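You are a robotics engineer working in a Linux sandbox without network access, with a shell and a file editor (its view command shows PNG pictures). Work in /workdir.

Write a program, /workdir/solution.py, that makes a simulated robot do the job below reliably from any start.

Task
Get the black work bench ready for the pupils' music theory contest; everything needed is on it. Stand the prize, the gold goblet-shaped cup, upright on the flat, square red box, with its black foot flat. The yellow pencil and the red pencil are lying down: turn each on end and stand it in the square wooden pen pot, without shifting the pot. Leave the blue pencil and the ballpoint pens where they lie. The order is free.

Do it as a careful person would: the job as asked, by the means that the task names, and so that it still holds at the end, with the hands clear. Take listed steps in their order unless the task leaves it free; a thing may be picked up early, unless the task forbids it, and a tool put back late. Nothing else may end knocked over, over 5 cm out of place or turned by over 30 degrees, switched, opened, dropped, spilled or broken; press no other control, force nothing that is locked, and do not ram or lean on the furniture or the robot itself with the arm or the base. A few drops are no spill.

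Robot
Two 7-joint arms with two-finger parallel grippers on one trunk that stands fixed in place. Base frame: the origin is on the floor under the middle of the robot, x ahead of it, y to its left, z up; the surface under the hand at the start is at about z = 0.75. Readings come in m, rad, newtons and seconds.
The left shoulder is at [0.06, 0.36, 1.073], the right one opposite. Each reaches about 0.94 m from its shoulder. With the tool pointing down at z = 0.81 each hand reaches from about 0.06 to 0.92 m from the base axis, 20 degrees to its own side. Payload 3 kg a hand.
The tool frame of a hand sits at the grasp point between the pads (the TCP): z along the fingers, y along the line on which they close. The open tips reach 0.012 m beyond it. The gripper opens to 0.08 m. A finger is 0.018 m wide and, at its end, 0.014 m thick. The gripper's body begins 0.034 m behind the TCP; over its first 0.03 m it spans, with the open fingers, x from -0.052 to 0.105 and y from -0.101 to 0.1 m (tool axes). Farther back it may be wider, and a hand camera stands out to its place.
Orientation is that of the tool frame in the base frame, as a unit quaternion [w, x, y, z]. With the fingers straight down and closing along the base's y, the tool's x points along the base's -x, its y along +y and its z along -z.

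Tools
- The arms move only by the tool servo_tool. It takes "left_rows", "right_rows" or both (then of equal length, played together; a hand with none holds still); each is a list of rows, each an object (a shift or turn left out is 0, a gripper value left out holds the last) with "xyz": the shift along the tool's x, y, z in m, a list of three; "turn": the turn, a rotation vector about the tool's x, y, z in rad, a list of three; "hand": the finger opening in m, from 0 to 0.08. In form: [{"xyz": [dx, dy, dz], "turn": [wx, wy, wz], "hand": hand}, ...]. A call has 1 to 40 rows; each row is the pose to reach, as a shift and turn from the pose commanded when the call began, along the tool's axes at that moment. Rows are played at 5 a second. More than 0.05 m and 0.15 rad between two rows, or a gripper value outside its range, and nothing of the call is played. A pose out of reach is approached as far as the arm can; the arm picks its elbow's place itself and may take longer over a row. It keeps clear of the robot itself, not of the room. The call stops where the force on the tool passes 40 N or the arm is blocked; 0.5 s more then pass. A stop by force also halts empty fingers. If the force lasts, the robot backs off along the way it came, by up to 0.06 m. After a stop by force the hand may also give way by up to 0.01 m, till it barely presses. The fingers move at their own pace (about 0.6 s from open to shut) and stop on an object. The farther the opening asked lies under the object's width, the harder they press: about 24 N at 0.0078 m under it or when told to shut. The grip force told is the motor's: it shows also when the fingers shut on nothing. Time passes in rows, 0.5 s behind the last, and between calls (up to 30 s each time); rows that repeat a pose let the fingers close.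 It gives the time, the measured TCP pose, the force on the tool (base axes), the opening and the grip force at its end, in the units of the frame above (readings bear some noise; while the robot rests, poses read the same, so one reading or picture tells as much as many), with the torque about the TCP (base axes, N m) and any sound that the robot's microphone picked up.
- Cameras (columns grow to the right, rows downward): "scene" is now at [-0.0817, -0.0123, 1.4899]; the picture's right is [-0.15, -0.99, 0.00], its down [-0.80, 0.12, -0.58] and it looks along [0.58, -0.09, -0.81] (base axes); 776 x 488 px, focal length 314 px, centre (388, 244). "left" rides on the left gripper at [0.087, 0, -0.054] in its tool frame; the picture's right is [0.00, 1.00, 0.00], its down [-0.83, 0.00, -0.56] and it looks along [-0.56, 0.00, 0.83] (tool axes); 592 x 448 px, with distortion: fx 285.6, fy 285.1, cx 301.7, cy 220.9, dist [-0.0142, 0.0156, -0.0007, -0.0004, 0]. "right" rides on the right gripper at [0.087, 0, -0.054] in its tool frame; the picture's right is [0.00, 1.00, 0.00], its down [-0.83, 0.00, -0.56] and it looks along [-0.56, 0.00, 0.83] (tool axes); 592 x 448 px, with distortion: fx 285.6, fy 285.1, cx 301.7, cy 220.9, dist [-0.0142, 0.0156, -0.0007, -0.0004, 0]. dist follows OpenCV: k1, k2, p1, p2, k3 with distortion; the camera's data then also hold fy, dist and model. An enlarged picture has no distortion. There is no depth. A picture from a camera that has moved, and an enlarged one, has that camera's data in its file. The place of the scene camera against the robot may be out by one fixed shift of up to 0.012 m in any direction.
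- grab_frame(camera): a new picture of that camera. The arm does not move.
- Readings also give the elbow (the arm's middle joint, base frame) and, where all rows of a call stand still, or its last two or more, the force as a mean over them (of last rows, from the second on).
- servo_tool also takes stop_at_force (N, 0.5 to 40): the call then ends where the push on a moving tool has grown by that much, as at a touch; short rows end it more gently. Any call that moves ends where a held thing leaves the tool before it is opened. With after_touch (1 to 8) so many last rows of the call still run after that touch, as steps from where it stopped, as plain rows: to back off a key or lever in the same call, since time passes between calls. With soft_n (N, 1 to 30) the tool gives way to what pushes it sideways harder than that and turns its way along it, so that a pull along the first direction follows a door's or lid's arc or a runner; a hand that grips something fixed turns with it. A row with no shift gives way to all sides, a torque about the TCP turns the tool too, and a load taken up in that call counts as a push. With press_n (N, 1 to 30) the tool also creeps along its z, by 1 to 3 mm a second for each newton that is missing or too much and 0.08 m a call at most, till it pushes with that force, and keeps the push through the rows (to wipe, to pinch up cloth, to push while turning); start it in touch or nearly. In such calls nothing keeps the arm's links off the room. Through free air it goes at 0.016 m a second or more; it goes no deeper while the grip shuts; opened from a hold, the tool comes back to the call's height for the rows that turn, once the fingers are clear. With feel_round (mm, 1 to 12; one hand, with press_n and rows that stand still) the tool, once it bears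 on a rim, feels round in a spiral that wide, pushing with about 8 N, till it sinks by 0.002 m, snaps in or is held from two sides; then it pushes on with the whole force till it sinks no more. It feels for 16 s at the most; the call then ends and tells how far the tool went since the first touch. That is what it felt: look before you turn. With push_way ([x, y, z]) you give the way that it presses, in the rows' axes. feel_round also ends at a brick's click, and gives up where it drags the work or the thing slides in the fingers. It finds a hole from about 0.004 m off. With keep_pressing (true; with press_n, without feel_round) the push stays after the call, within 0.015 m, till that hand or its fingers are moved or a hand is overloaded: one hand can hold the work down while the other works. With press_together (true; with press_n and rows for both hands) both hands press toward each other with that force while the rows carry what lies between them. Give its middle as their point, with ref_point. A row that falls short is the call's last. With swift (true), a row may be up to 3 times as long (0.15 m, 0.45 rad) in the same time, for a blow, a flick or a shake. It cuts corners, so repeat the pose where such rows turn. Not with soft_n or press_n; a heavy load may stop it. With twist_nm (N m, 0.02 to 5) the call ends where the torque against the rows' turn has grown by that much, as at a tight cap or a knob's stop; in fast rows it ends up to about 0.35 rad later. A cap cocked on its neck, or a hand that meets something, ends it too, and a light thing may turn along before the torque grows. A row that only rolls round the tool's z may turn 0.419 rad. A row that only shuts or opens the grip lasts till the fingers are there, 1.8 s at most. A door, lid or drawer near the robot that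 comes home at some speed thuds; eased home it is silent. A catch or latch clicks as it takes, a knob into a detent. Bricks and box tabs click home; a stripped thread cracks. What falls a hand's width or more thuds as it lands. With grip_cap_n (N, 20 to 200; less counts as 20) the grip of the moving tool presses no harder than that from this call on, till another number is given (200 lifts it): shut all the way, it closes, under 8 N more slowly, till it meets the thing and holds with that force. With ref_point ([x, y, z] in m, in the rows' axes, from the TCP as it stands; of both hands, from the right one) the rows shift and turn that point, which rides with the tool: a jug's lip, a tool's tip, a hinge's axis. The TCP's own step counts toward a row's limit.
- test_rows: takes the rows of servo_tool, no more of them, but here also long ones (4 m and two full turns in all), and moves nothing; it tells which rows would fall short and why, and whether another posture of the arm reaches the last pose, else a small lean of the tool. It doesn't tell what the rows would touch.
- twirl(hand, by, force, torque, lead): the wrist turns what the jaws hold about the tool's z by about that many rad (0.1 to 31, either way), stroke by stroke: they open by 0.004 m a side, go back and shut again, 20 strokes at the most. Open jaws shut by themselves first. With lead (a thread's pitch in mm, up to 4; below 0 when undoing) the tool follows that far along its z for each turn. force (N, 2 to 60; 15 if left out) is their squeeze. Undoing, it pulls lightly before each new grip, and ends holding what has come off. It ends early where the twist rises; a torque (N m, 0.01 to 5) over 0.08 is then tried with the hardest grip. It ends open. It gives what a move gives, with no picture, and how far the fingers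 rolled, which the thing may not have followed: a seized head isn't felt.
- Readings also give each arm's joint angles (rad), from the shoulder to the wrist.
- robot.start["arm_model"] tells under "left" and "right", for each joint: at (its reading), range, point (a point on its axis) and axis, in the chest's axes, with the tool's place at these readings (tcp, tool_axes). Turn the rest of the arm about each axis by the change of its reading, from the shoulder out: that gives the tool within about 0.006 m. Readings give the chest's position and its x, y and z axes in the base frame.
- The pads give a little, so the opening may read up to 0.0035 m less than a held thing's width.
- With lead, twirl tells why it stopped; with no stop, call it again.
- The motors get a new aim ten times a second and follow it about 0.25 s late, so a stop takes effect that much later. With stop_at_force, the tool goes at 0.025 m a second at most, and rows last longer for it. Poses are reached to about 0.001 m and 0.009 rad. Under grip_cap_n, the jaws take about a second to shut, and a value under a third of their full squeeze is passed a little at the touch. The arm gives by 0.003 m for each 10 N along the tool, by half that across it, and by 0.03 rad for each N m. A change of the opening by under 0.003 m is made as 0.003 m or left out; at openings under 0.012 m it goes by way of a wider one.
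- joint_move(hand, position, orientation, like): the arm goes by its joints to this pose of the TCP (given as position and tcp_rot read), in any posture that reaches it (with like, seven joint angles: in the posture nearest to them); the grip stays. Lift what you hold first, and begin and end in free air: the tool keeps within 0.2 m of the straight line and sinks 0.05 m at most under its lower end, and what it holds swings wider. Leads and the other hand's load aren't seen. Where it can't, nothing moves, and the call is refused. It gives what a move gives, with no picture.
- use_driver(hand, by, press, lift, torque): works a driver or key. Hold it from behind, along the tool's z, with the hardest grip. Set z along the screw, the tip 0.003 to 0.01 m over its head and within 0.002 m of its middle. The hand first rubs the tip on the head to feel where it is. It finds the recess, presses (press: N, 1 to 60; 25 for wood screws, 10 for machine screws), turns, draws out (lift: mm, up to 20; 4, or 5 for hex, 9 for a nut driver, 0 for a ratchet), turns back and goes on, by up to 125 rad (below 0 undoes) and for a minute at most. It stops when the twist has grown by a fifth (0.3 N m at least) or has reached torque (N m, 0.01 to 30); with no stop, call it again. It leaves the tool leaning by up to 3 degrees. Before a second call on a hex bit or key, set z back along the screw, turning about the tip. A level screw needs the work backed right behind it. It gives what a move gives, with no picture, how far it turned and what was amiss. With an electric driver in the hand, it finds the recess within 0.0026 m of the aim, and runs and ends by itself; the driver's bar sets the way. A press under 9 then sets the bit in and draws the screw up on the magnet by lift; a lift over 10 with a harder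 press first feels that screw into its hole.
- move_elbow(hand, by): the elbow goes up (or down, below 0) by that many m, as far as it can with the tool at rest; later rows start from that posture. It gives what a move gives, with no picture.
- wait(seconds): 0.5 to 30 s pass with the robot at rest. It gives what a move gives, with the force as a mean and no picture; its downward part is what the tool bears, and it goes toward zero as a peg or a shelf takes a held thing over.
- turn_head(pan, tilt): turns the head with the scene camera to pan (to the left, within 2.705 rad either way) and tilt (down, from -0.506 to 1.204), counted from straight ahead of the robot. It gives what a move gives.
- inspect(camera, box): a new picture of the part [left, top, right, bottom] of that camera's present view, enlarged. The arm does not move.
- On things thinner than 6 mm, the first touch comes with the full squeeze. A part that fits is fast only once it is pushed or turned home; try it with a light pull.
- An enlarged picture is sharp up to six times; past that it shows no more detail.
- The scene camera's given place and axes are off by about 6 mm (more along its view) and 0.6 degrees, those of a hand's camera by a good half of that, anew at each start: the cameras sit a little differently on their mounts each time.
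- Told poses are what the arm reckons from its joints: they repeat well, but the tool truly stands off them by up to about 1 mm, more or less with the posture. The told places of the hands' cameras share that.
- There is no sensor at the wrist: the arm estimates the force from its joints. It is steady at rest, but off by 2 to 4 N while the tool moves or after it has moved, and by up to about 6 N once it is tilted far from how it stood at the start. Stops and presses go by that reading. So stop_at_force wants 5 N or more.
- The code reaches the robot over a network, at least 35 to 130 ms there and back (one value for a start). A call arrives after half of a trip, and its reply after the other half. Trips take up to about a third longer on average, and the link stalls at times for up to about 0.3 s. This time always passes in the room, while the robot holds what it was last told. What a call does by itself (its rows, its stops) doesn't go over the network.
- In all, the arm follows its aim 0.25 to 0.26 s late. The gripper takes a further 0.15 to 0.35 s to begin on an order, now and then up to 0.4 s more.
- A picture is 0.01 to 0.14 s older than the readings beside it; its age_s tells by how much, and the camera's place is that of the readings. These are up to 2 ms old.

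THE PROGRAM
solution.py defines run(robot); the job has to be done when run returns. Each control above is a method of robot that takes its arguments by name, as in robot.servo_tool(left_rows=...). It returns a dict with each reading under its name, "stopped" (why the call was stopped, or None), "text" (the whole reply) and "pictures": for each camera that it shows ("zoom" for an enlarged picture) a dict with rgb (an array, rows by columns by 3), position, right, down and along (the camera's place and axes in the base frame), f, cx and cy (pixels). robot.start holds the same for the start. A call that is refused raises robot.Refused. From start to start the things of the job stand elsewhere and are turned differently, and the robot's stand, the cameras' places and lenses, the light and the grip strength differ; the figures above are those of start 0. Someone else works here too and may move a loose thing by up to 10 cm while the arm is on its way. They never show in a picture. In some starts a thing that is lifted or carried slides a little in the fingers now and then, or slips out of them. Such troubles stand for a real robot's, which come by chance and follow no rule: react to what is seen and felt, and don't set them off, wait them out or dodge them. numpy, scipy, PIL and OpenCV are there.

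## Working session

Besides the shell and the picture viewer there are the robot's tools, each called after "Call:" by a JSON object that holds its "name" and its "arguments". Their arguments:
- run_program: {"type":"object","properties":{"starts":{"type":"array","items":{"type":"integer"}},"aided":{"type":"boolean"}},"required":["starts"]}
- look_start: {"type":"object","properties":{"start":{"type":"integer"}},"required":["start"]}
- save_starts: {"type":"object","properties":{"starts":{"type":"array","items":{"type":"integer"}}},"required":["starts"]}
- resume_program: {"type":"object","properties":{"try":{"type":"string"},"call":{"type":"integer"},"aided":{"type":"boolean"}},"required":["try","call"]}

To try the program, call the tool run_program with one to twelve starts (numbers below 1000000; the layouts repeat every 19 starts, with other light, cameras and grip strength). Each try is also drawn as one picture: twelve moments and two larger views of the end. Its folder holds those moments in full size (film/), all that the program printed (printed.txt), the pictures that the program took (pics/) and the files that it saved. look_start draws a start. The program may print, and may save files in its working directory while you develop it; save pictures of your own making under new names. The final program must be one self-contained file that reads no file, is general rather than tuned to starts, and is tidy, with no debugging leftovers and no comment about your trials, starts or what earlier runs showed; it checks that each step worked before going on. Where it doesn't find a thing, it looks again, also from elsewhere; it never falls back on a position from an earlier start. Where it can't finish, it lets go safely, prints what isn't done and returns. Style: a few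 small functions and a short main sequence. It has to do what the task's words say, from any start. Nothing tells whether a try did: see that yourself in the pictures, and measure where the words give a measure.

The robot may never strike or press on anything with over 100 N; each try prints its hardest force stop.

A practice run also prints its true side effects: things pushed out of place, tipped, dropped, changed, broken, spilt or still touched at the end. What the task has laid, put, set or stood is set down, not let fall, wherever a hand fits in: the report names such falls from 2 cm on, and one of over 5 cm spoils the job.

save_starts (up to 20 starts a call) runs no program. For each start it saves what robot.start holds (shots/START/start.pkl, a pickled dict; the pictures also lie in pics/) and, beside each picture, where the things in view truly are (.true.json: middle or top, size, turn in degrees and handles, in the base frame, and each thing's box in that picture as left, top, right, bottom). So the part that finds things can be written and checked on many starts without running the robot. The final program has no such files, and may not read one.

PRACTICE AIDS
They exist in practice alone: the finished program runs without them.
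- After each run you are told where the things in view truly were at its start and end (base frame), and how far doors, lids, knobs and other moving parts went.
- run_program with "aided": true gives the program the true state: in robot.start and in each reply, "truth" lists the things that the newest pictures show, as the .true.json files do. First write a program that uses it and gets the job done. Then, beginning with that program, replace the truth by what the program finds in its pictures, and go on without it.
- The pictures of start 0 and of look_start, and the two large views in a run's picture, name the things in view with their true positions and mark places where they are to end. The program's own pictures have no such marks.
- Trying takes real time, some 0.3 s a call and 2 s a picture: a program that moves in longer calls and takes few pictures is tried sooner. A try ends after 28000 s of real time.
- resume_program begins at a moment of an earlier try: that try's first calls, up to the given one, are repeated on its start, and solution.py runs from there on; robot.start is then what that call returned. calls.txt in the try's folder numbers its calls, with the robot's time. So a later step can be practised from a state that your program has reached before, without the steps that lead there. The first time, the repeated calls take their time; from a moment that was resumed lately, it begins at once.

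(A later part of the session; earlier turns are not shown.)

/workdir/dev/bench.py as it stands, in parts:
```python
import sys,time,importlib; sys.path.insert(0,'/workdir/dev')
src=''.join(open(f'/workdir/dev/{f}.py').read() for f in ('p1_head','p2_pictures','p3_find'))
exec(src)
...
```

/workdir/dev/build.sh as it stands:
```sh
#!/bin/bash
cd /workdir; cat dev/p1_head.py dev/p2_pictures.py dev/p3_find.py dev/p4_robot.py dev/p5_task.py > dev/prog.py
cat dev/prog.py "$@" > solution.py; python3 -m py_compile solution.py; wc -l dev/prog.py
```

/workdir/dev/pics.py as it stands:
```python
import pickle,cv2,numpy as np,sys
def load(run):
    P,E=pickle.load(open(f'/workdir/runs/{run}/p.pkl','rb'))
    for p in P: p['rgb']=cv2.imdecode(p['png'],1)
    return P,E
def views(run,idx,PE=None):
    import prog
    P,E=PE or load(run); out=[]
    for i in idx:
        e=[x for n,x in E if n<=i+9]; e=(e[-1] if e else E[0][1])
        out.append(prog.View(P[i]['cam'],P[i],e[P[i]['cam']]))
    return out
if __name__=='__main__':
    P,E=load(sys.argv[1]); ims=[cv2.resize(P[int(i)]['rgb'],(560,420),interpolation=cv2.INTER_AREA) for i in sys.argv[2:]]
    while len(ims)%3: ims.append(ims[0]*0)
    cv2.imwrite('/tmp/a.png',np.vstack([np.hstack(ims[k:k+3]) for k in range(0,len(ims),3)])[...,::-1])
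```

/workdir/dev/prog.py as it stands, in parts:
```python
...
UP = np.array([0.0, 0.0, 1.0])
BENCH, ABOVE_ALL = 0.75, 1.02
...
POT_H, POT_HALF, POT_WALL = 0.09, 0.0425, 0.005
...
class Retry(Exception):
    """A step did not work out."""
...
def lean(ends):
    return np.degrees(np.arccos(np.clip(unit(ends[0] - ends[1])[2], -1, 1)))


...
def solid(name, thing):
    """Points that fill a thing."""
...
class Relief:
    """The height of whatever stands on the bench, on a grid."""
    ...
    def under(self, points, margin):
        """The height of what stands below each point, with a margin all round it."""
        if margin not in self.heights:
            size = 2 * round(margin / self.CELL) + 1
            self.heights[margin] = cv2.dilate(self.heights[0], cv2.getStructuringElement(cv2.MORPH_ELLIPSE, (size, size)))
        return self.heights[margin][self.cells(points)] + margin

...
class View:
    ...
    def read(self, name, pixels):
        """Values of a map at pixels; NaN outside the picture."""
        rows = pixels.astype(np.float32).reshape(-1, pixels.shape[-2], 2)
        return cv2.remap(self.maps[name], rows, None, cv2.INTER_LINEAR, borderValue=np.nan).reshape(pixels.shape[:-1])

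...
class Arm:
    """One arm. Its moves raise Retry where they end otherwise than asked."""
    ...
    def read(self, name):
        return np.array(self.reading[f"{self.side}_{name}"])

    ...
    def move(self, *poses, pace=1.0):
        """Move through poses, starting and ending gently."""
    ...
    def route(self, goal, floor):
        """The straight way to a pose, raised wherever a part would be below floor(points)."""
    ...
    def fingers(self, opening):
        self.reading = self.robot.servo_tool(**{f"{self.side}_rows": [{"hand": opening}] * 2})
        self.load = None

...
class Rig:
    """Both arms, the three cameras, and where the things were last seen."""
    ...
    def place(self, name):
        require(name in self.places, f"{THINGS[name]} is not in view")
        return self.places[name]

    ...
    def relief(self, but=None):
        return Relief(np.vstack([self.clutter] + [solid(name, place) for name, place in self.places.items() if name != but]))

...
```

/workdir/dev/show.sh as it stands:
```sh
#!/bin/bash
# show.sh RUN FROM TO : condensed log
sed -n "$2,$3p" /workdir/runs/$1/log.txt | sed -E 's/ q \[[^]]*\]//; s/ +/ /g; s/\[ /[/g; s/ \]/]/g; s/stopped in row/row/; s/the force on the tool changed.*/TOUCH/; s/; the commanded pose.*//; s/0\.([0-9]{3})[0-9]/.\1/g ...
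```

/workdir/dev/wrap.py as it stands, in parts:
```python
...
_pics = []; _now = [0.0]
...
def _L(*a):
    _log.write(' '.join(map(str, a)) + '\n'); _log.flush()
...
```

Call:
{"name": "run_program", "arguments": {"starts": [20,21,22,23,24,25], "aided": true}}

```text
start 20: the program ran to its end; ended at 204 s after 130 calls; force stops 0; side effects: none; picture: runs/015_start20/film.png
truly, at the start (base frame, m): cup trophy middle [0.494, -0.011, 0.85], turned -154.0 degrees; medal box middle [0.541, -0.335, 0.767], turned 4.0 degrees; pencil middle [0.76, 0.252, 0.754], turned -6.0 degrees; pen pot top [0.59, 0.13, 0.755], turned 0.0 degrees; pencil middle [0.76, 0.217, 0.754], turned -2.0 degrees; pen pot middle [0.59, 0.13, 0.795], turned 0.0 degrees; battery tester test key middle [0.713, -0.12, 0.774], slid to -0.0 (shut 0.0, open 0.003); mobile phone home key middle [0.716, -0.257, 0.759], slid to -0.0 (shut 0.0, open 0.001); battery tester middle [0.748, -0.12, 0.761], turned -90.0 degrees; label printer power key middle [0.724, -0.394, 0.776], slid to -0.0 (shut 0.0, open 0.003); mobile phone middle [0.78, -0.25, 0.754], turned -84.0 degrees; label printer letter z key middle [0.749, -0.392, 0.776], slid to -0.0 (shut 0.0, open 0.003); label printer letter a key middle [0.767, -0.387, 0.776], slid to -0.0 (shut 0.0, open 0.003); label printer letter x key middle [0.749, -0.409, 0.776], slid to -0.0 (shut 0.0, open 0.003); label printer clear key middle [0.724, -0.44, 0.776], slid to -0.0 (shut 0.0, open 0.003); label printer letter q key middle [0.785, -0.382, 0.776], slid to -0.0 (shut 0.0, open 0.003)
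truly, at the end (base frame, m): cup trophy middle [0.537, -0.334, 0.885], turned -153.0 degrees; medal box middle [0.541, -0.335, 0.767], turned 4.0 degrees; pencil middle [0.623, 0.163, 0.834], turned -134.0 degrees; pencil middle [0.557, 0.154, 0.835], turned -17.0 degrees; label printer power key middle [0.724, -0.394, 0.776], slid to -0.0 (shut 0.0, open 0.003); label printer letter z key middle [0.749, -0.392, 0.776], slid to -0.0 (shut 0.0, open 0.003); label printer letter x key middle [0.749, -0.409, 0.776], slid to -0.0 (shut 0.0, open 0.003); label printer clear key middle [0.724, -0.44, 0.776], slid to -0.0 (shut 0.0, open 0.003); label printer letter a key middle [0.767, -0.387, 0.776], slid to -0.0 (shut 0.0, open 0.003); label printer letter c key middle [0.749, -0.426, 0.776], slid to -0.0 (shut 0.0, open 0.003); label printer letter s key middle [0.767, -0.404, 0.776], slid to -0.0 (shut 0.0, open 0.003); label printer letter v key middle [0.749, -0.443, 0.776], slid to -0.0 (shut 0.0, open 0.003); label printer letter d key middle [0.767, -0.421, 0.776], slid to -0.0 (shut 0.0, open 0.003); label printer letter q key middle [0.785, -0.382, 0.776], slid to -0.0 (shut 0.0, open 0.003); label printer letter w key middle [0.785, -0.399, 0.776], slid to -0.0 (shut 0.0, open 0.003); label printer letter f key middle [0.767, -0.438, 0.776], slid to -0.0 (shut 0.0, open 0.003)
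truly, parts that move: battery tester test key slides from 0 (shut) to 3 (open) mm: -0 at the start, -0 to -0 on the way, -0 at the end; mobile phone home key slides from 0 (shut) to 1 (open) mm: -0 at the start, -0 to -0 on the way, -0 at the end; label printer power key slides from 0 (shut) to 3 (open) mm: -0 at the start, -0 to -0 on the way, -0 at the end; label printer letter z key slides from 0 (shut) to 3 (open) mm: -0 at the start, -0 to -0 on the way, -0 at the end; label printer letter a key slides from 0 (shut) to 3 (open) mm: -0 at the start, -0 to -0 on the way, -0 at the end; label printer letter x key slides from 0 (shut) to 3 (open) mm: -0 at the start, -0 to -0 on the way, -0 at the end; label printer clear key slides from 0 (shut) to 3 (open) mm: -0 at the start, -0 to -0 on the way, -0 at the end; label printer letter q key slides from 0 (shut) to 3 (open) mm: -0 at the start, -0 to -0 on the way, -0 at the end
204s All in place.

start 21: the program ran to its end; ended at 196 s after 128 calls; force stops 0; side effects: none; picture: runs/015_start21/film.png
truly, at the start (base frame, m): cup trophy middle [0.625, -0.112, 0.85], turned -175.0 degrees; medal box middle [0.455, -0.067, 0.767], turned 70.0 degrees; pencil middle [0.76, 0.152, 0.754], turned -6.0 degrees; pencil middle [0.76, 0.117, 0.754], turned -2.0 degrees; battery tester test key middle [0.713, -0.22, 0.774], slid to -0.0 (shut 0.0, open 0.003); pen pot middle [0.59, 0.03, 0.795], turned 0.0 degrees; battery tester middle [0.748, -0.22, 0.761], turned -90.0 degrees; battery tester bay spring middle [0.78, -0.195, 0.768], slid to -0.0 (shut 0.0, open 0.003); air conditioner remote battery cover middle [0.704, -0.06, 0.78], turned to 0.0 degrees (shut 0.0, open 115.0);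 air conditioner remote timer key middle [0.752, -0.076, 0.774], slid to -0.0 (shut 0.0, open 0.003); mobile phone home key middle [0.716, -0.357, 0.759], slid to -0.0 (shut 0.0, open 0.001); air conditioner remote swing key middle [0.776, -0.076, 0.774], slid to -0.0 (shut 0.0, open 0.003); air conditioner remote cooler key middle [0.752, -0.044, 0.774], slid to -0.0 (shut 0.0, open 0.003); air conditioner remote mode key middle [0.8, -0.076, 0.774], slid to -0.0 (shut 0.0, open 0.003); mobile phone middle [0.78, -0.35, 0.754], turned -84.0 degrees; air conditioner remote warmer key middle [0.776, -0.044, 0.774], slid to -0.0 (shut 0.0, open 0.003)
truly, at the end (base frame, m): cup trophy middle [0.453, -0.067, 0.885], turned -175.0 degrees; medal box middle [0.455, -0.067, 0.767], turned 70.0 degrees; pencil middle [0.623, 0.062, 0.834], turned -131.0 degrees; pencil middle [0.557, 0.056, 0.835], turned -17.0 degrees; mobile phone home key middle [0.716, -0.357, 0.759], slid to -0.0 (shut 0.0, open 0.001); label printer power key middle [0.724, -0.494, 0.776], slid to -0.0 (shut 0.0, open 0.003); battery tester test key middle [0.713, -0.22, 0.774], slid to -0.0 (shut 0.0, open 0.003); mobile phone middle [0.78, -0.35, 0.754], turned -84.0 degrees; label printer clear key middle [0.724, -0.54, 0.776], slid to -0.0 (shut 0.0, open 0.003); battery tester middle [0.748, -0.22, 0.761], turned -90.0 degrees; battery tester bay spring middle [0.78, -0.195, 0.768], slid to -0.0 (shut 0.0, open 0.003); label printer battery cover middle [0.851, -0.505, 0.782], turned to 0.0 degrees (shut 0.0, open 115.0); headphones middle [0.622, 0.595, 0.77], turned 100.0 degrees; label printer print key middle [0.724, -0.615, 0.776], slid to -0.0 (shut 0.0, open 0.003); label printer middle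 [0.812, -0.56, 0.771], turned -90.0 degrees
truly, parts that move: battery tester test key slides from 0 (shut) to 3 (open) mm: -0 at the start, -0 to -0 on the way, -0 at the end; battery tester bay spring slides from 0 (shut) to 3 (open) mm: -0 at the start, -0 to -0 on the way, -0 at the end; air conditioner remote battery cover turns from 0 (shut) to 115 (open) degrees: 0 at the start, 0 to 0 on the way, 0 at the end; air conditioner remote timer key slides from 0 (shut) to 3 (open) mm: -0 at the start, -0 to -0 on the way, -0 at the end; mobile phone home key slides from 0 (shut) to 1 (open) mm: -0 at the start, -0 to -0 on the way, -0 at the end; air conditioner remote swing key slides from 0 (shut) to 3 (open) mm: -0 at the start, -0 to -0 on the way, -0 at the end; air conditioner remote cooler key slides from 0 (shut) to 3 (open) mm: -0 at the start, -0 to -0 on the way, -0 at the end; air conditioner remote mode key slides from 0 (shut) to 3 (open) mm: -0 at the start, -0 to -0 on the way, -0 at the end
196s All in place.

start 22: the program ran to its end; ended at 409 s after 264 calls; force stops 0; side effects: none; picture: runs/015_start22/film.png
truly, at the start (base frame, m): cup trophy middle [0.576, -0.104, 0.85], turned -153.0 degrees; medal box middle [0.508, -0.267, 0.767], turned 85.0 degrees; pencil middle [0.76, 0.152, 0.754], turned -6.0 degrees; pen pot top [0.59, 0.03, 0.755], turned 0.0 degrees; pencil middle [0.76, 0.117, 0.754], turned -2.0 degrees; pen pot middle [0.59, 0.03, 0.795], turned 0.0 degrees; battery tester test key middle [0.713, -0.22, 0.774], slid to -0.0 (shut 0.0, open 0.003); air conditioner remote battery cover middle [0.704, -0.06, 0.78], turned to 0.0 degrees (shut 0.0, open 115.0); battery tester middle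 [0.748, -0.22, 0.761], turned -90.0 degrees; pencil middle [0.76, 0.082, 0.754], turned 2.0 degrees; air conditioner remote timer key middle [0.752, -0.076, 0.774], slid to -0.0 (shut 0.0, open 0.003); air conditioner remote cooler key middle [0.752, -0.044, 0.774], slid to -0.0 (shut 0.0, open 0.003); air conditioner remote swing key middle [0.776, -0.076, 0.774], slid to -0.0 (shut 0.0, open 0.003); mobile phone home key middle [0.716, -0.357, 0.759], slid to -0.0 (shut 0.0, open 0.001); air conditioner remote warmer key middle [0.776, -0.044, 0.774], slid to -0.0 (shut 0.0, open 0.003); air conditioner remote mode key middle [0.8, -0.076, 0.774], slid to -0.0 (shut 0.0, open 0.003)
truly, at the end (base frame, m): cup trophy middle [0.506, -0.266, 0.885], turned -153.0 degrees; medal box middle [0.508, -0.267, 0.767], turned 85.0 degrees; pencil middle [0.618, 0.062, 0.834], turned -115.0 degrees; pen pot top [0.59, 0.03, 0.755], turned 0.0 degrees; pencil middle [0.562, 0.015, 0.819], turned 74.0 degrees; mobile phone home key middle [0.716, -0.357, 0.759], slid to -0.0 (shut 0.0, open 0.001); label printer power key middle [0.724, -0.494, 0.776], slid to -0.0 (shut 0.0, open 0.003); battery tester test key middle [0.713, -0.22, 0.774], slid to -0.0 (shut 0.0, open 0.003); mobile phone middle [0.78, -0.35, 0.754], turned -84.0 degrees; battery tester middle [0.748, -0.22, 0.761], turned -90.0 degrees; battery tester bay spring middle [0.78, -0.195, 0.768], slid to -0.0 (shut 0.0, open 0.003); label printer battery cover middle [0.851, -0.505, 0.782], turned to 0.0 degrees (shut 0.0, open 115.0); headphones middle [0.622, 0.595, 0.77], turned 100.0 degrees; label printer print key middle [0.724, -0.615, 0.776], slid to -0.0 (shut 0.0, open 0.003); label printer middle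 [0.812, -0.56, 0.771], turned -90.0 degrees
truly, parts that move: battery tester test key slides from 0 (shut) to 3 (open) mm: -0 at the start, -0 to -0 on the way, -0 at the end; air conditioner remote battery cover turns from 0 (shut) to 115 (open) degrees: 0 at the start, 0 to 0 on the way, 0 at the end; air conditioner remote timer key slides from 0 (shut) to 3 (open) mm: -0 at the start, -0 to -0 on the way, -0 at the end; air conditioner remote cooler key slides from 0 (shut) to 3 (open) mm: -0 at the start, -0 to -0 on the way, -0 at the end; air conditioner remote swing key slides from 0 (shut) to 3 (open) mm: -0 at the start, -0 to -0 on the way, -0 at the end; mobile phone home key slides from 0 (shut) to 1 (open) mm: -0 at the start, -0 to -0 on the way, -0 at the end; air conditioner remote warmer key slides from 0 (shut) to 3 (open) mm: -0 at the start, -0 to -0 on the way, -0 at the end; air conditioner remote mode key slides from 0 (shut) to 3 (open) mm: -0 at the start, -0 to -0 on the way, -0 at the end
109s While placing the yellow pencil: the yellow pencil has been moved
180s While placing the red pencil: stopped in row 6 (left hand): the held thing left the tool; the commanded pose i
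306s While placing the red pencil: something is in the way of the left hand
408s All in place.

start 23: the program ran to its end; ended at 197 s after 146 calls; force stops 0; side effects: none; picture: runs/015_start23/film.png
truly, at the start (base frame, m): cup trophy middle [0.652, -0.22, 0.85], turned -108.0 degrees; medal box middle [0.491, -0.254, 0.767], turned -3.0 degrees; pencil middle [0.81, 0.252, 0.754], turned -6.0 degrees; pencil middle [0.81, 0.217, 0.754], turned -2.0 degrees; pen pot middle [0.64, 0.13, 0.795], turned 0.0 degrees; battery tester test key middle [0.763, -0.12, 0.774], slid to -0.0 (shut 0.0, open 0.003); pencil middle [0.81, 0.182, 0.754], turned 2.0 degrees; air conditioner remote battery cover middle [0.754, 0.04, 0.78], turned to 0.0 degrees (shut 0.0, open 115.0); battery tester middle [0.798, -0.12, 0.761], turned -90.0 degrees; air conditioner remote cooler key middle [0.802, 0.056, 0.774], slid to -0.0 (shut 0.0, open 0.003); label printer power key middle [0.774, -0.394, 0.776], slid to -0.0 (shut 0.0, open 0.003); air conditioner remote warmer key middle [0.826, 0.056, 0.774], slid to -0.0 (shut 0.0, open 0.003); mobile phone middle [0.83, -0.25, 0.754], turned -84.0 degrees; label printer letter z key middle [0.799, -0.392, 0.776], slid to -0.0 (shut 0.0, open 0.003); air conditioner remote timer key middle [0.802, 0.024, 0.774], slid to -0.0 (shut 0.0, open 0.003); label printer clear key middle [0.774, -0.44, 0.776], slid to -0.0 (shut 0.0, open 0.003)
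truly, at the end (base frame, m): cup trophy middle [0.489, -0.254, 0.885], turned -108.0 degrees; medal box middle [0.491, -0.254, 0.767], turned -3.0 degrees; pencil middle [0.673, 0.162, 0.834], turned -128.0 degrees; pencil middle [0.607, 0.163, 0.834], turned -43.0 degrees; label printer power key middle [0.774, -0.394, 0.776], slid to -0.0 (shut 0.0, open 0.003); label printer clear key middle [0.774, -0.44, 0.776], slid to -0.0 (shut 0.0, open 0.003); label printer letter z key middle [0.799, -0.392, 0.776], slid to -0.0 (shut 0.0, open 0.003); label printer letter x key middle [0.799, -0.409, 0.776], slid to -0.0 (shut 0.0, open 0.003); label printer letter c key middle [0.799, -0.426, 0.776], slid to -0.0 (shut 0.0, open 0.003); label printer letter a key middle [0.817, -0.387, 0.776], slid to -0.0 (shut 0.0, open 0.003); label printer letter v key middle [0.799, -0.443, 0.776], slid to -0.0 (shut 0.0, open 0.003); label printer letter s key middle [0.817, -0.404, 0.776], slid to -0.0 (shut 0.0, open 0.003); label printer letter d key middle [0.817, -0.421, 0.776], slid to -0.0 (shut 0.0, open 0.003); label printer letter f key middle [0.817, -0.438, 0.776], slid to -0.0 (shut 0.0, open 0.003); label printer letter q key middle [0.835, -0.382, 0.776], slid to -0.0 (shut 0.0, open 0.003); label printer letter w key middle [0.835, -0.399, 0.776], slid to -0.0 (shut 0.0, open 0.003)
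truly, parts that move: battery tester test key slides from 0 (shut) to 3 (open) mm: -0 at the start, -0 to -0 on the way, -0 at the end; air conditioner remote battery cover turns from 0 (shut) to 115 (open) degrees: 0 at the start, 0 to 0 on the way, 0 at the end; air conditioner remote cooler key slides from 0 (shut) to 3 (open) mm: -0 at the start, -0 to -0 on the way, -0 at the end; label printer power key slides from 0 (shut) to 3 (open) mm: -0 at the start, -0 to -0 on the way, -0 at the end; air conditioner remote warmer key slides from 0 (shut) to 3 (open) mm: -0 at the start, -0 to -0 on the way, -0 at the end; label printer letter z key slides from 0 (shut) to 3 (open) mm: -0 at the start, -0 to -0 on the way, -0 at the end; air conditioner remote timer key slides from 0 (shut) to 3 (open) mm: -0 at the start, -0 to -0 on the way, -0 at the end; label printer clear key slides from 0 (shut) to 3 (open) mm: -0 at the start, -0 to -0 on the way, -0 at the end
197s All in place.

start 24: the program ran to its end; ended at 193 s after 122 calls; force stops 0; side effects: none; picture: runs/015_start24/film.png
truly, at the start (base frame, m): cup trophy middle [0.444, -0.221, 0.85], turned -68.0 degrees; medal box middle [0.608, -0.102, 0.767], turned 148.0 degrees; pencil middle [0.76, 0.202, 0.754], turned -6.0 degrees; pencil middle [0.76, 0.167, 0.754], turned -2.0 degrees; pen pot middle [0.59, 0.08, 0.795], turned 0.0 degrees; battery tester test key middle [0.713, -0.17, 0.774], slid to -0.0 (shut 0.0, open 0.003); air conditioner remote battery cover middle [0.704, -0.01, 0.78], turned to 0.0 degrees (shut 0.0, open 115.0); battery tester middle [0.748, -0.17, 0.761], turned -90.0 degrees; air conditioner remote timer key middle [0.752, -0.026,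 0.774], slid to -0.0 (shut 0.0, open 0.003); mobile phone home key middle [0.716, -0.307, 0.759], slid to -0.0 (shut 0.0, open 0.001); air conditioner remote swing key middle [0.776, -0.026, 0.774], slid to -0.0 (shut 0.0, open 0.003); air conditioner remote cooler key middle [0.752, 0.006, 0.774], slid to -0.0 (shut 0.0, open 0.003); air conditioner remote warmer key middle [0.776, 0.006, 0.774], slid to -0.0 (shut 0.0, open 0.003); air conditioner remote mode key middle [0.8, -0.026, 0.774], slid to -0.0 (shut 0.0, open 0.003); air conditioner remote middle [0.77, -0.01, 0.761], turned -90.0 degrees; mobile phone middle [0.78, -0.3, 0.754], turned -84.0 degrees
truly, at the end (base frame, m): cup trophy middle [0.604, -0.102, 0.885], turned -68.0 degrees; medal box middle [0.608, -0.103, 0.767], turned 148.0 degrees; pencil middle [0.623, 0.113, 0.834], turned -131.0 degrees; pencil middle [0.557, 0.112, 0.834], turned -44.0 degrees; label printer power key middle [0.724, -0.444, 0.776], slid to -0.0 (shut 0.0, open 0.003); label printer letter z key middle [0.749, -0.442, 0.776], slid to -0.0 (shut 0.0, open 0.003); label printer letter a key middle [0.767, -0.437, 0.776], slid to -0.0 (shut 0.0, open 0.003); mobile phone home key middle [0.716, -0.307, 0.759], slid to -0.0 (shut 0.0, open 0.001); label printer letter q key middle [0.785, -0.432, 0.776], slid to -0.0 (shut 0.0, open 0.003); label printer letter w key middle [0.785, -0.449, 0.776], slid to -0.0 (shut 0.0, open 0.003); mobile phone middle [0.78, -0.3, 0.754], turned -84.0 degrees; battery tester test key middle [0.713, -0.17, 0.774], slid to -0.0 (shut 0.0, open 0.003); label printer battery cover middle [0.851, -0.455, 0.782], turned to 0.0 degrees (shut 0.0, open 115.0); label printer print key middle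 [0.724, -0.565, 0.776], slid to -0.0 (shut 0.0, open 0.003); label printer middle [0.812, -0.51, 0.771], turned -90.0 degrees; battery tester middle [0.748, -0.17, 0.761], turned -90.0 degrees
truly, parts that move: battery tester test key slides from 0 (shut) to 3 (open) mm: -0 at the start, -0 to -0 on the way, -0 at the end; air conditioner remote battery cover turns from 0 (shut) to 115 (open) degrees: 0 at the start, 0 to 0 on the way, 0 at the end; air conditioner remote timer key slides from 0 (shut) to 3 (open) mm: -0 at the start, -0 to -0 on the way, -0 at the end; mobile phone home key slides from 0 (shut) to 1 (open) mm: -0 at the start, -0 to -0 on the way, -0 at the end; air conditioner remote swing key slides from 0 (shut) to 3 (open) mm: -0 at the start, -0 to -0 on the way, -0 at the end; air conditioner remote cooler key slides from 0 (shut) to 3 (open) mm: -0 at the start, -0 to -0 on the way, -0 at the end; air conditioner remote warmer key slides from 0 (shut) to 3 (open) mm: -0 at the start, -0 to -0 on the way, -0 at the end; air conditioner remote mode key slides from 0 (shut) to 3 (open) mm: -0 at the start, -0 to -0 on the way, -0 at the end
192s All in place.

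start 25: the program ran to its end; ended at 200 s after 143 calls; force stops 0; side effects: none; picture: runs/015_start25/film.png
truly, at the start (base frame, m): cup trophy middle [0.559, -0.191, 0.85], turned 151.0 degrees; medal box middle [0.667, -0.356, 0.767], turned 124.0 degrees; pencil middle [0.81, 0.252, 0.754], turned -6.0 degrees; pencil middle [0.81, 0.217, 0.754], turned -2.0 degrees; pen pot middle [0.64, 0.13, 0.795], turned 0.0 degrees
truly, at the end (base frame, m): cup trophy middle [0.665, -0.356, 0.885], turned 152.0 degrees; medal box middle [0.667, -0.356, 0.767], turned 124.0 degrees; pencil middle [0.672, 0.162, 0.834], turned -133.0 degrees; pencil middle [0.607, 0.163, 0.834], turned -53.0 degrees; label printer power key middle [0.774, -0.394, 0.776], slid to -0.0 (shut 0.0, open 0.003); label printer clear key middle [0.774, -0.44, 0.776], slid to -0.0 (shut 0.0, open 0.003); label printer letter z key middle [0.799, -0.392, 0.776], slid to -0.0 (shut 0.0, open 0.003); label printer letter x key middle [0.799, -0.409, 0.776], slid to -0.0 (shut 0.0, open 0.003); label printer letter c key middle [0.799, -0.426, 0.776], slid to -0.0 (shut 0.0, open 0.003); label printer letter a key middle [0.817, -0.387, 0.776], slid to -0.0 (shut 0.0, open 0.003); label printer letter v key middle [0.799, -0.443, 0.776], slid to -0.0 (shut 0.0, open 0.003); label printer letter s key middle [0.817, -0.404, 0.776], slid to -0.0 (shut 0.0, open 0.003); label printer letter d key middle [0.817, -0.421, 0.776], slid to -0.0 (shut 0.0, open 0.003); label printer letter f key middle [0.817, -0.438, 0.776], slid to -0.0 (shut 0.0, open 0.003); label printer letter q key middle [0.835, -0.382, 0.776], slid to -0.0 (shut 0.0, open 0.003); label printer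 letter w key middle [0.835, -0.399, 0.776], slid to -0.0 (shut 0.0, open 0.003)
truly, parts that move: label printer power key slides from 0 (shut) to 3 (open) mm: -0 at the start, -0 to -0 on the way, -0 at the end; label printer clear key slides from 0 (shut) to 3 (open) mm: -0 at the start, -0 to -0 on the way, -0 at the end; label printer letter z key slides from 0 (shut) to 3 (open) mm: -0 at the start, -0 to -0 on the way, -0 at the end; label printer letter x key slides from 0 (shut) to 3 (open) mm: -0 at the start, -0 to -0 on the way, -0 at the end; label printer letter c key slides from 0 (shut) to 3 (open) mm: -0 at the start, -0 to -0 on the way, -0 at the end; label printer letter a key slides from 0 (shut) to 3 (open) mm: -0 at the start, -0 to -0 on the way, -0 at the end; label printer letter v key slides from 0 (shut) to 3 (open) mm: -0 at the start, -0 to -0 on the way, -0 at the end; label printer letter s key slides from 0 (shut) to 3 (open) mm: -0 at the start, -0 to -0 on the way, -0 at the end
200s All in place.
```

```bash
cd /workdir && grep -n PRINT runs/015_start22/log.txt; dev/show.sh 015_start22 90 260 | grep -v ' l 1[45] \[.\(519\|52\|68\|679\|76\|759\|66\|659\)\| r 1[45] \| r [03] \| l [03] \[.6[56]\|see.* box\|see.* cup\|CAL\|test' | cut -c1-135 | head -90
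```

```text
61:PRINT While placing the yellow pencil: the yellow pencil has been moved
95:PRINT While placing the red pencil: stopped in row 6 (left hand): the held thing left the tool; the commanded pose is now the measured one
177:PRINT While placing the red pencil: something is in the way of the left hand
245:PRINT All in place.
102 173.5 l 3 [.714 .120 .803] [-3.2 14.9 -0.] F [1.2, -0.8, 0.4] w .019 0.0 
103 175.9 l 9 [.714 .120 .764] [-3.2 14.9 -0.] F [0.2, -1.0, 0.1] w .019 0.1 7 
104 177.7 l 2 [.714 .120 .764] [-3.2 14.9 -0.] F [0.3, -1.1, 0.2] w .006 43.7 
106 179.7 l 24 [.695 .110 .824] [17.8 -2.4 0.7] F [-0.3, 0.0, -0.1] w 0.0 34.5 row 6 (left hand): the held thing left the tool
PRINT While placing the red pencil: row 6 (left hand): the held thing left the tool
107 181.1 l 2 [.696 0.11 .824] [17.8 -2.3 0.6] F [-0.4, -0.5, -0.2] w .036 0.0 
108 184.1 l 12 [.695 .109 1.1207] [17.9 -2.3 0.7] F [-0.2, 0.1, -2.0] w .036 0.0 
113 195.9 l 15 [.518 .150 1.1298] [-0.6 5.3 0.] F [0.1, 2.7, 0.6] w .036 0.0 
119 207.1 l 14 [0.659 .359 1.1307] [-89.6 4.9 0.4] F [0.6, -0.9, -1.3] w .036 0.1 
 see 53 pot [.589 .033 0.795] yaw 179.6 84/42/49/65/70/43/78/44/72 0.2s
 see 53 yellow [.714 .196 0.753] lean 90 hd -5 81/133/60/114/151/0/94/123/137 ERR [14. 1. -1.] -5/30 1.8s
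 see 53 red [.757 .117 .753] lean 90 hd 8 96/143/134/124/158/155/113/87/154 ERR [12. 3. -1.] 9/90 1.9s
130 231.8 r 8 [.669 -.206 1.1402] [90. 0.1 -0.1] F [1.4, -0.4, 1.1] w .079 0.1 
133 233.5 l 2 [.659 .359 1.1307] [-89.6 4.9 0.4] F [0.6, 1.1, -2.3] w .020 0.0 
134 237.9 l 19 [.655 .202 .903] [-5.7 15.1 -0.1] F [1.5, -0.2, 0.5] w .020 0.1 
 see 56 yellow [.711 .196 .753] lean 89 hd -6 126/160/119 ERR [10. 1. -1.] -5/30 0.3s
 see 56 pot [.587 .032 0.795] yaw 182.2 73/11/52 ERR [-3. 2. 0.] 0/0 0.1s
139 244.9 l 21 [.653 .202 .803] [-5.6 14.9 0.4] F [2.4, 0.5, 1.0] w .020 0.1 7 
 see 59 yellow [.709 .195 .753] lean 89 hd -7 44/154/120 ERR [9. -0. -1.] -5/30 0.4s
 see 59 pot [.589 .029 0.795] yaw 179.9 80/0/67 ERR [-1. -0. 0.] 0/0 0.1s
144 249.7 l 10 [.652 .202 .763] [-7. 15. -0.4] F [1.0, -1.9, -0.6] w .020 0.0 7 
145 251.1 l 2 [.652 .202 .763] [-7. 15. -0.4] F [0.5, -1.7, -1.6] w .006 43.8 
147 256.9 l 25 [.614 .068 1.0006] [109. -77.9 3.5] F [-0.7, -0.3, -1.4] w .006 44.2 
 see 62 yellow [.614 .055 .939] lean 4 hd 40 124/140/129 ERR [-1. -0. -11.] -124/93 0.3s
 see 62 pot [.589 .029 0.795] yaw 179.9 81/14/57 ERR [-0. -0. 0.] 0/0 0.1s
152 259.2 l 3 [.615 .068 1.0039] [105. -78.7 3.3] F [-1.0, -2.0, -2.9] w .006 43.6 
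153 263.6 l 19 [.615 .069 .913] [105.1 -78.7 3.3] F [0.6, -1.8, -1.3] w .006 44.4 7 
154 268.0 l 22 [.615 .069 0.885] [105.2 -78.5 3.3] F [1.1, -2.0, -0.3] w .006 44.2 7 row 19 (left hand): TOUCH
155 269.2 l 7 [.615 .069 0.885] [105.2 -78.5 3.3] F [1.4, -2.3, -0.6] w .006 44.8 7 row 3 (left hand): TOUCH
156 270.7 l 2 [.615 .069 0.885] [105.2 -78.5 3.3] F [1.2, -2.6, -1.1] w .036 0.1 
157 272.7 l 7 [0.601 .126 .896] [105.2 -78.5 3.3] F [-0.5, -3.1, -1.3] w .036 0.1 
158 275.2 l 10 [.602 .126 1.1204] [105.2 -78.3 3.3] F [-1.8, -1.8, -3.2] w .036 0.0 
 see 65 pot [.589 .030 0.795] yaw 180.2 73/50/51 0.1s
 see 65 yellow [.622 .062 .828] lean 14 hd 55 135/57/86 ERR [-1. 1. -5.] -127/97 0.3s
 see 65 red [.758 .118 .753] lean 90 hd -172 163/129/110 ERR [13. 3. -0.] 9/90 0.3s
165 286.8 r 8 [.669 -.209 1.1401] [90. -0.2 0.] F [2.1, -0.1, -0.5] w .079 0.0 
182 289.7 l 2 [.659 .359 1.1296] [-90. 5. 0.] F [-0.7, -2.2, -2.5] w .020 0.0 
183 294.5 l 21 [.700 .109 .902] [7.7 14.9 -0.1] F [1.4, -0.3, 0.2] w .020 0.1 
 see 68 red [.757 0.118 .752] lean 90 hd 8 118/168/145 ERR [13. 3. -2.] 9/90 0.3s
 see 68 pot [.588 .029 0.795] yaw 269.9 74/0/60 ERR [-1. -0. 0.] 0/0 0.1s
187 296.7 l 3 [.700 .110 .903] [8.3 14.7 -0.1] F [1.4, -0.8, -0.5] w .020 0.0 
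188 301.6 l 21 [.701 .110 .804] [8.2 15.1 0.2] F [2.1, -0.5, -0.7] w .020 0.1 7 
 see 71 red [.757 .117 .752] lean 88 hd 7 0/174/96 ERR [12. 3. -2.] 9/90 0.2s
 see 71 pot [.588 .029 0.795] yaw 270.1 74/0/63 ERR [-1. -0. 0.] 0/0 0.1s
192 303.7 l 3 [.700 .110 .804] [7.4 15.2 0.2] F [2.2, 0.5, -1.0] w .020 0.0 
193 306.3 l 10 [.701 .108 .768] [7. 15.4 -0.3] F [-1.0, -1.1, -0.2] w .020 0.1 7 
PRINT While placing the red pencil: something is in the way of the left hand
194 309.7 l 14 [.701 0.108 1.1152] [7.2 15.1 -0.] F [-0.5, -1.8, -0.5] w .020 0.1 
202 327.1 l 15 [0.76 .139 1.1201] [-165.1 -29.9 0.2] F [-0.4, -1.4, -1.2] w .020 0.1 
 see 80 pot [.588 .031 0.795] yaw 360.1 77/41/39/58/82/52/83/48/74 0.3s
 see 80 yellow [.617 .064 .840] lean 13 hd 67 121/44/66/49/154/128/78/47/83 ERR [-0. 3. 7.] -115/98 1.9s
 see 80 red [.757 .118 0.754] lean 90 hd 8 123/138/67/127/158/151/119/85/158 ERR [12. 3. -0.] 9/90 1.8s
215 355.8 r 8 [.669 -.208 1.1401] [90.2 0.2 -0.] F [-0.3, -1.0, 0.4] w .079 0.1 
233 358.4 l 2 [.660 .360 1.1302] [-90.1 5. -0.2] F [1.2, -1.2, -0.7] w .020 0.1 
234 362.8 l 19 [.714 .113 .903] [-172. -15.1 -0.3] F [2.5, -0.5, 0.0] w .020 0.0 
 see 83 red [.756 .116 .754] lean 89 hd 8 88/138/145 ERR [12. 1. 1.] 9/90 0.4s
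 see 83 pot [.589 .029 0.795] yaw 449.3 76/49/62 ERR [-1. -0. 0.] 0/0 0.1s
238 365.1 l 3 [.713 .110 .902] [-171.9 -15. 0.2] F [0.9, 0.1, -1.7] w .020 0.0 
239 369.9 l 21 [.713 .110 .804] [-172.2 -14.9 -0.1] F [0.1, 0.2, -0.8] w .020 0.1 7 
 see 86 red [.755 .114 .756] lean 89 hd 7 31/132/97 ERR [10. -0. 3.] 9/90 0.3s
 see 86 pot [0.589 .029 0.795] yaw 449.4 68/12/61 ERR [-1. -1. 0.] 0/0 0.1s
243 372.2 l 3 [.711 .109 .804] [-173.6 -15.3 -0.1] F [1.3, -0.4, -2.8] w .020 0.0 
244 374.8 l 10 [.711 0.11 .765] [-173.1 -15.2 0.] F [0.4, -0.9, 1.2] w .020 0.0 7 
245 376.2 l 2 [0.712 .110 .765] [-173.1 -14.8 -0.] F [-1.3, -0.3, 2.6] w .006 44.1 
247 382.2 l 26 [.558 .067 .983] [-77.5 80.2 1.9] F [0.0, -1.4, -2.5] w .006 43.8 
 see 89 red [0.563 .056 .940] lean 6 hd 121 119/99/151 ERR [-0. 0. -8.] -59/88 0.3s
 see 89 pot [.589 .029 0.795] yaw 449.8 74/0/64 ERR [-1. -0. 0.] 0/0 0.1s
252 384.5 l 3 [.558 .064 .985] [-75. 77.6 1.9] F [-0.9, -1.8, -3.0] w .006 44.4 
253 389.1 l 20 [.558 .064 .895] [-75. 77.7 1.8] F [-1.6, -1.6, -1.1] w .006 43.8 7 
254 393.2 l 22 [.559 0.065 .869] [-75.1 77.8 1.8] F [-0.9, -0.6, -3.1] w .006 44.1 7 row 18 (left hand): TOUCH
255 394.5 l 8 [.559 .064 .869] [-75. 77.7 1.8] F [-0.7, -0.9, -2.0] w .006 44.3 7 row 3 (left hand): TOUCH
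256 395.9 l 2 [.559 .064 .869] [-75. 77.7 1.8] F [-0.4, -1.1, -2.7] w .035 0.0 
257 397.8 l 7 [.543 .121 .882] [-75.1 77.8 1.8] F [0.1, -2.6, -1.1] w .035 0.0 
258 400.4 l 10 [.542 0.122 1.1202] [-75. 77.6 2.1] F [-1.7, -1.5, -1.3] w .035 0.1 
 see 92 pot [.590 .030 0.795] yaw 450.9 70/50/57 0.1s
 see 92 yellow [.618 .062 .828] lean 13 hd 66 133/58/89 ERR [1. 1. -6.] -115/98 0.3s
 see 92 red [.565 .026 .812] lean 44 hd -108 53/75/8 ERR [4. 11. -6.] 74/118 0.3s
PRINT All in place.
cpu 57.687694727 calls 264 pics 93
```

```bash
cd /workdir && sed -n '146,176p' runs/015_start22/log.txt | cut -c1-260 | grep -v see | cut -c1-200 | sed -n '1,8p;16,40p'; python3 dev/pics.py 015_start22 69 70 71 90 91 92
```

```text
165 286.8 r 8 [ 0.6697 -0.2096  1.1401] [90.  -0.2  0. ] F [2.1, -0.1, -0.5] w 0.0798 0.0 q [-0.8  0.6  1.4  1.6 -0.6  1.5 -1. ]   
166 test 8 left hand would fall short: row 4, 5, 6, 7, 8 (row 4: the arm is stretched; short by 0.068 m and 0.401 rad; no clear posture reaches the last pose from here; it does with
167 test 8 left hand would fall short: row 4, 5, 6, 7, 8 (row 4: the arm is stretched; short by 0.038 m and 0.209 rad; no clear posture reaches the last pose from here; it does with
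168 test 8 left hand would fall short: row 4, 5, 6, 7, 8 (row 4: the arm is stretched; short by 0.075 m and 0.436 rad; no clear posture reaches the last pose from here)
169 test 8 left hand would fall short: row 4, 5, 6, 7, 8 (row 4: the arm is stretched; short by 0.054 m and 0.314 rad; no clear posture reaches the last pose from here; it does with
170 test 8 left hand would fall short: row 3, 4, 5, 6, 7, 8 (row 3: the arm is stretched; short by 0.021 m and 0.122 rad; no clear posture reaches the last pose from here)
171 test 8 left hand would fall short: row 4, 5, 6, 7, 8 (row 4: the arm is stretched; short by 0.046 m and 0.262 rad; no clear posture reaches the last pose from here; it does with
172 test 8 left hand would fall short: row 4, 5 (row 4: the arm is stretched; short by 0.021 m and 0.122 rad; no clear posture reaches the last pose from here; it does with the tool
180 test 8 ok
181 test 20 ok
182 289.7 l 2 [0.6598 0.3593 1.1296] [-90.   5.   0.] F [-0.7, -2.2, -2.5] w 0.0201 0.0 q [-1.2  0.8  1.6  1.7 -0.7  1.5 -1.1]   
183 294.5 l 21 [0.7004 0.1099 0.9026] [ 7.7 14.9 -0.1] F [1.4, -0.3, 0.2] w 0.0201 0.1 q [-0.4  0.8  0.9  1.8 -1.   0.8  1.1]   
187 296.7 l 3 [0.7005 0.1101 0.9031] [ 8.3 14.7 -0.1] F [1.4, -0.8, -0.5] w 0.0201 0.0 q [-0.4  0.8  0.9  1.8 -1.   0.8  1.1]   
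188 301.6 l 21 [0.7016 0.1104 0.8042] [ 8.2 15.1  0.2] F [2.1, -0.5, -0.7] w 0.0201 0.1 q [-0.3  0.9  0.7  1.7 -1.1  0.7  1.2] 7  
192 303.7 l 3 [0.7001 0.1108 0.8043] [ 7.4 15.2  0.2] F [2.2, 0.5, -1.0] w 0.0201 0.0 q [-0.3  0.9  0.7  1.7 -1.1  0.7  1.2]   
193 306.3 l 10 [0.7018 0.1085 0.7686] [ 7.  15.4 -0.3] F [-1.0, -1.1, -0.2] w 0.0201 0.1 q [-0.2  1.   0.7  1.7 -1.2  0.7  1.3] 7  
```

View /tmp/a.png

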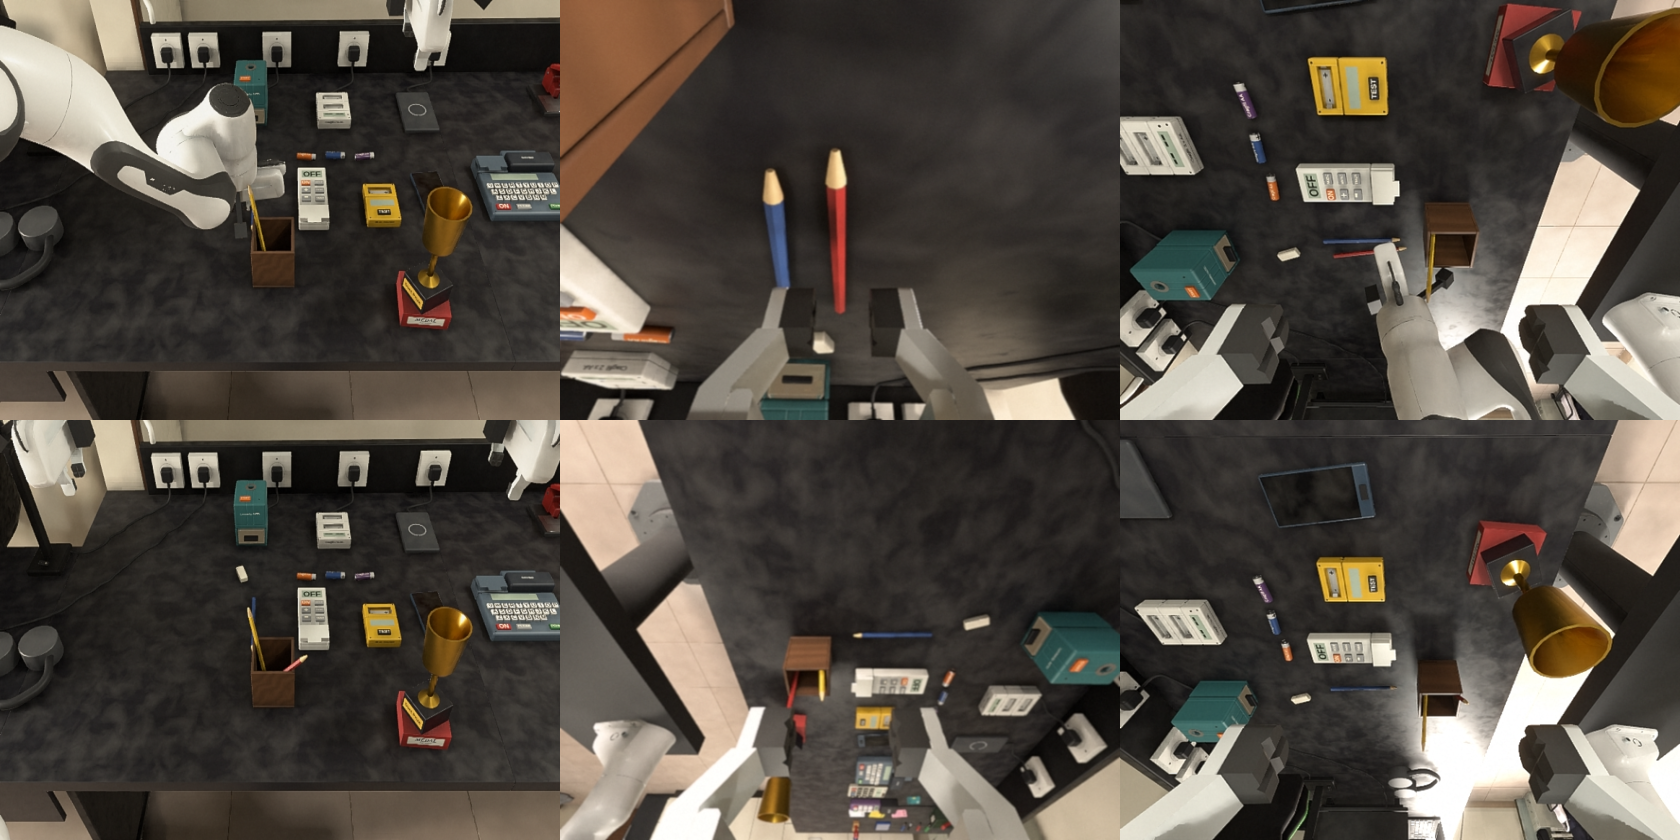

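```bash
cd /workdir && cat > dev/sub.py <<'EOF'
def sub(path, old, new):
    path = '/workdir/dev/' + path + '.py'
    s = open(path).read(); assert s.count(old) == 1, (path, old, s.count(old)); open(path, 'w').write(s.replace(old, new))
EOF
python3 - <<'EOF'
import sys; sys.path.insert(0,'/workdir/dev')
from sub import sub
sub('p4_robot', '''    def relief(self, but=None):
        return Relief(np.vstack([self.clutter] + [solid(name, place) for name, place in self.places.items() if name != but]))
''', '''    def relief(self, but=None, over=-1.0):
        points = np.vstack([self.clutter] + [solid(name, place) for name, place in self.places.items() if name != but])
        return Relief(points[points[:, 2] > BENCH + over])
''')
sub('p5_task', '''    pencil, relief, options = rig.place(name), rig.relief(but=name), []
    tall = Relief(np.vstack([solid(other, rig.places[other]) for other in ("pot", "box", "cup") if other in rig.places]))
''', '''    pencil, relief, tall, options = rig.place(name), rig.relief(but=name), rig.relief(but=name, over=0.032), []
''')
sub('p5_task', '''pot[:3] + 0.022 * out + POT_WALL * UP, UP + 0.05 * out''', '''pot[:3] + 0.018 * out + POT_WALL * UP, UP + 0.1 * out''')
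sub('p5_task', '''lean(rig.place(name)) > 52''', '''lean(rig.place(name)) > 35''')
EOF
cat > dev/drop.py <<'EOF'

# ---- stress test: let pencils go on purpose, to exercise the recovery
import random as _random
_drops = {'yellow': 3, 'red': 3}; _rng = _random.Random()
_carry = Arm.carry
def _dcarry(self, goal, relief, margin=0.012):
    if self.load in _drops and _drops[self.load] and margin == 0.012:
        _drops[self.load] -= 1
        path = self.route(goal, lambda points: np.maximum(relief.under(points, margin), BENCH + margin))
        f = min(1.0, _rng.uniform(0.2, 1.2))
        self.move(*path[:max(2, int(f * len(path)))])
        _L('DROP', self.load, '%.2f' % f); self.fingers(0.02)
        raise Retry('dropped %.2f' % f)
    _carry(self, goal, relief, margin)
Arm.carry = _dcarry
_stock = Rig.take_stock
def _dstock(self, views):
    _stock(self, views)
    th = {}
    for v in views:
        for t in _pics[v.idx]['truth']:
            if t['name'] in ('pencil', 'pen pot'): th[tuple(t['centre'])] = t
    _L('TRUTH', ' '.join('%s(%.3f %.3f %.3f %d)' % (t['name'][-1], *t['centre'], t['yaw']) for t in th.values()))
Rig.take_stock = _dstock
_print = lambda *a: None
EOF
dev/build.sh dev/wrap.py dev/drop.py
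```

```text
816 dev/prog.py
```

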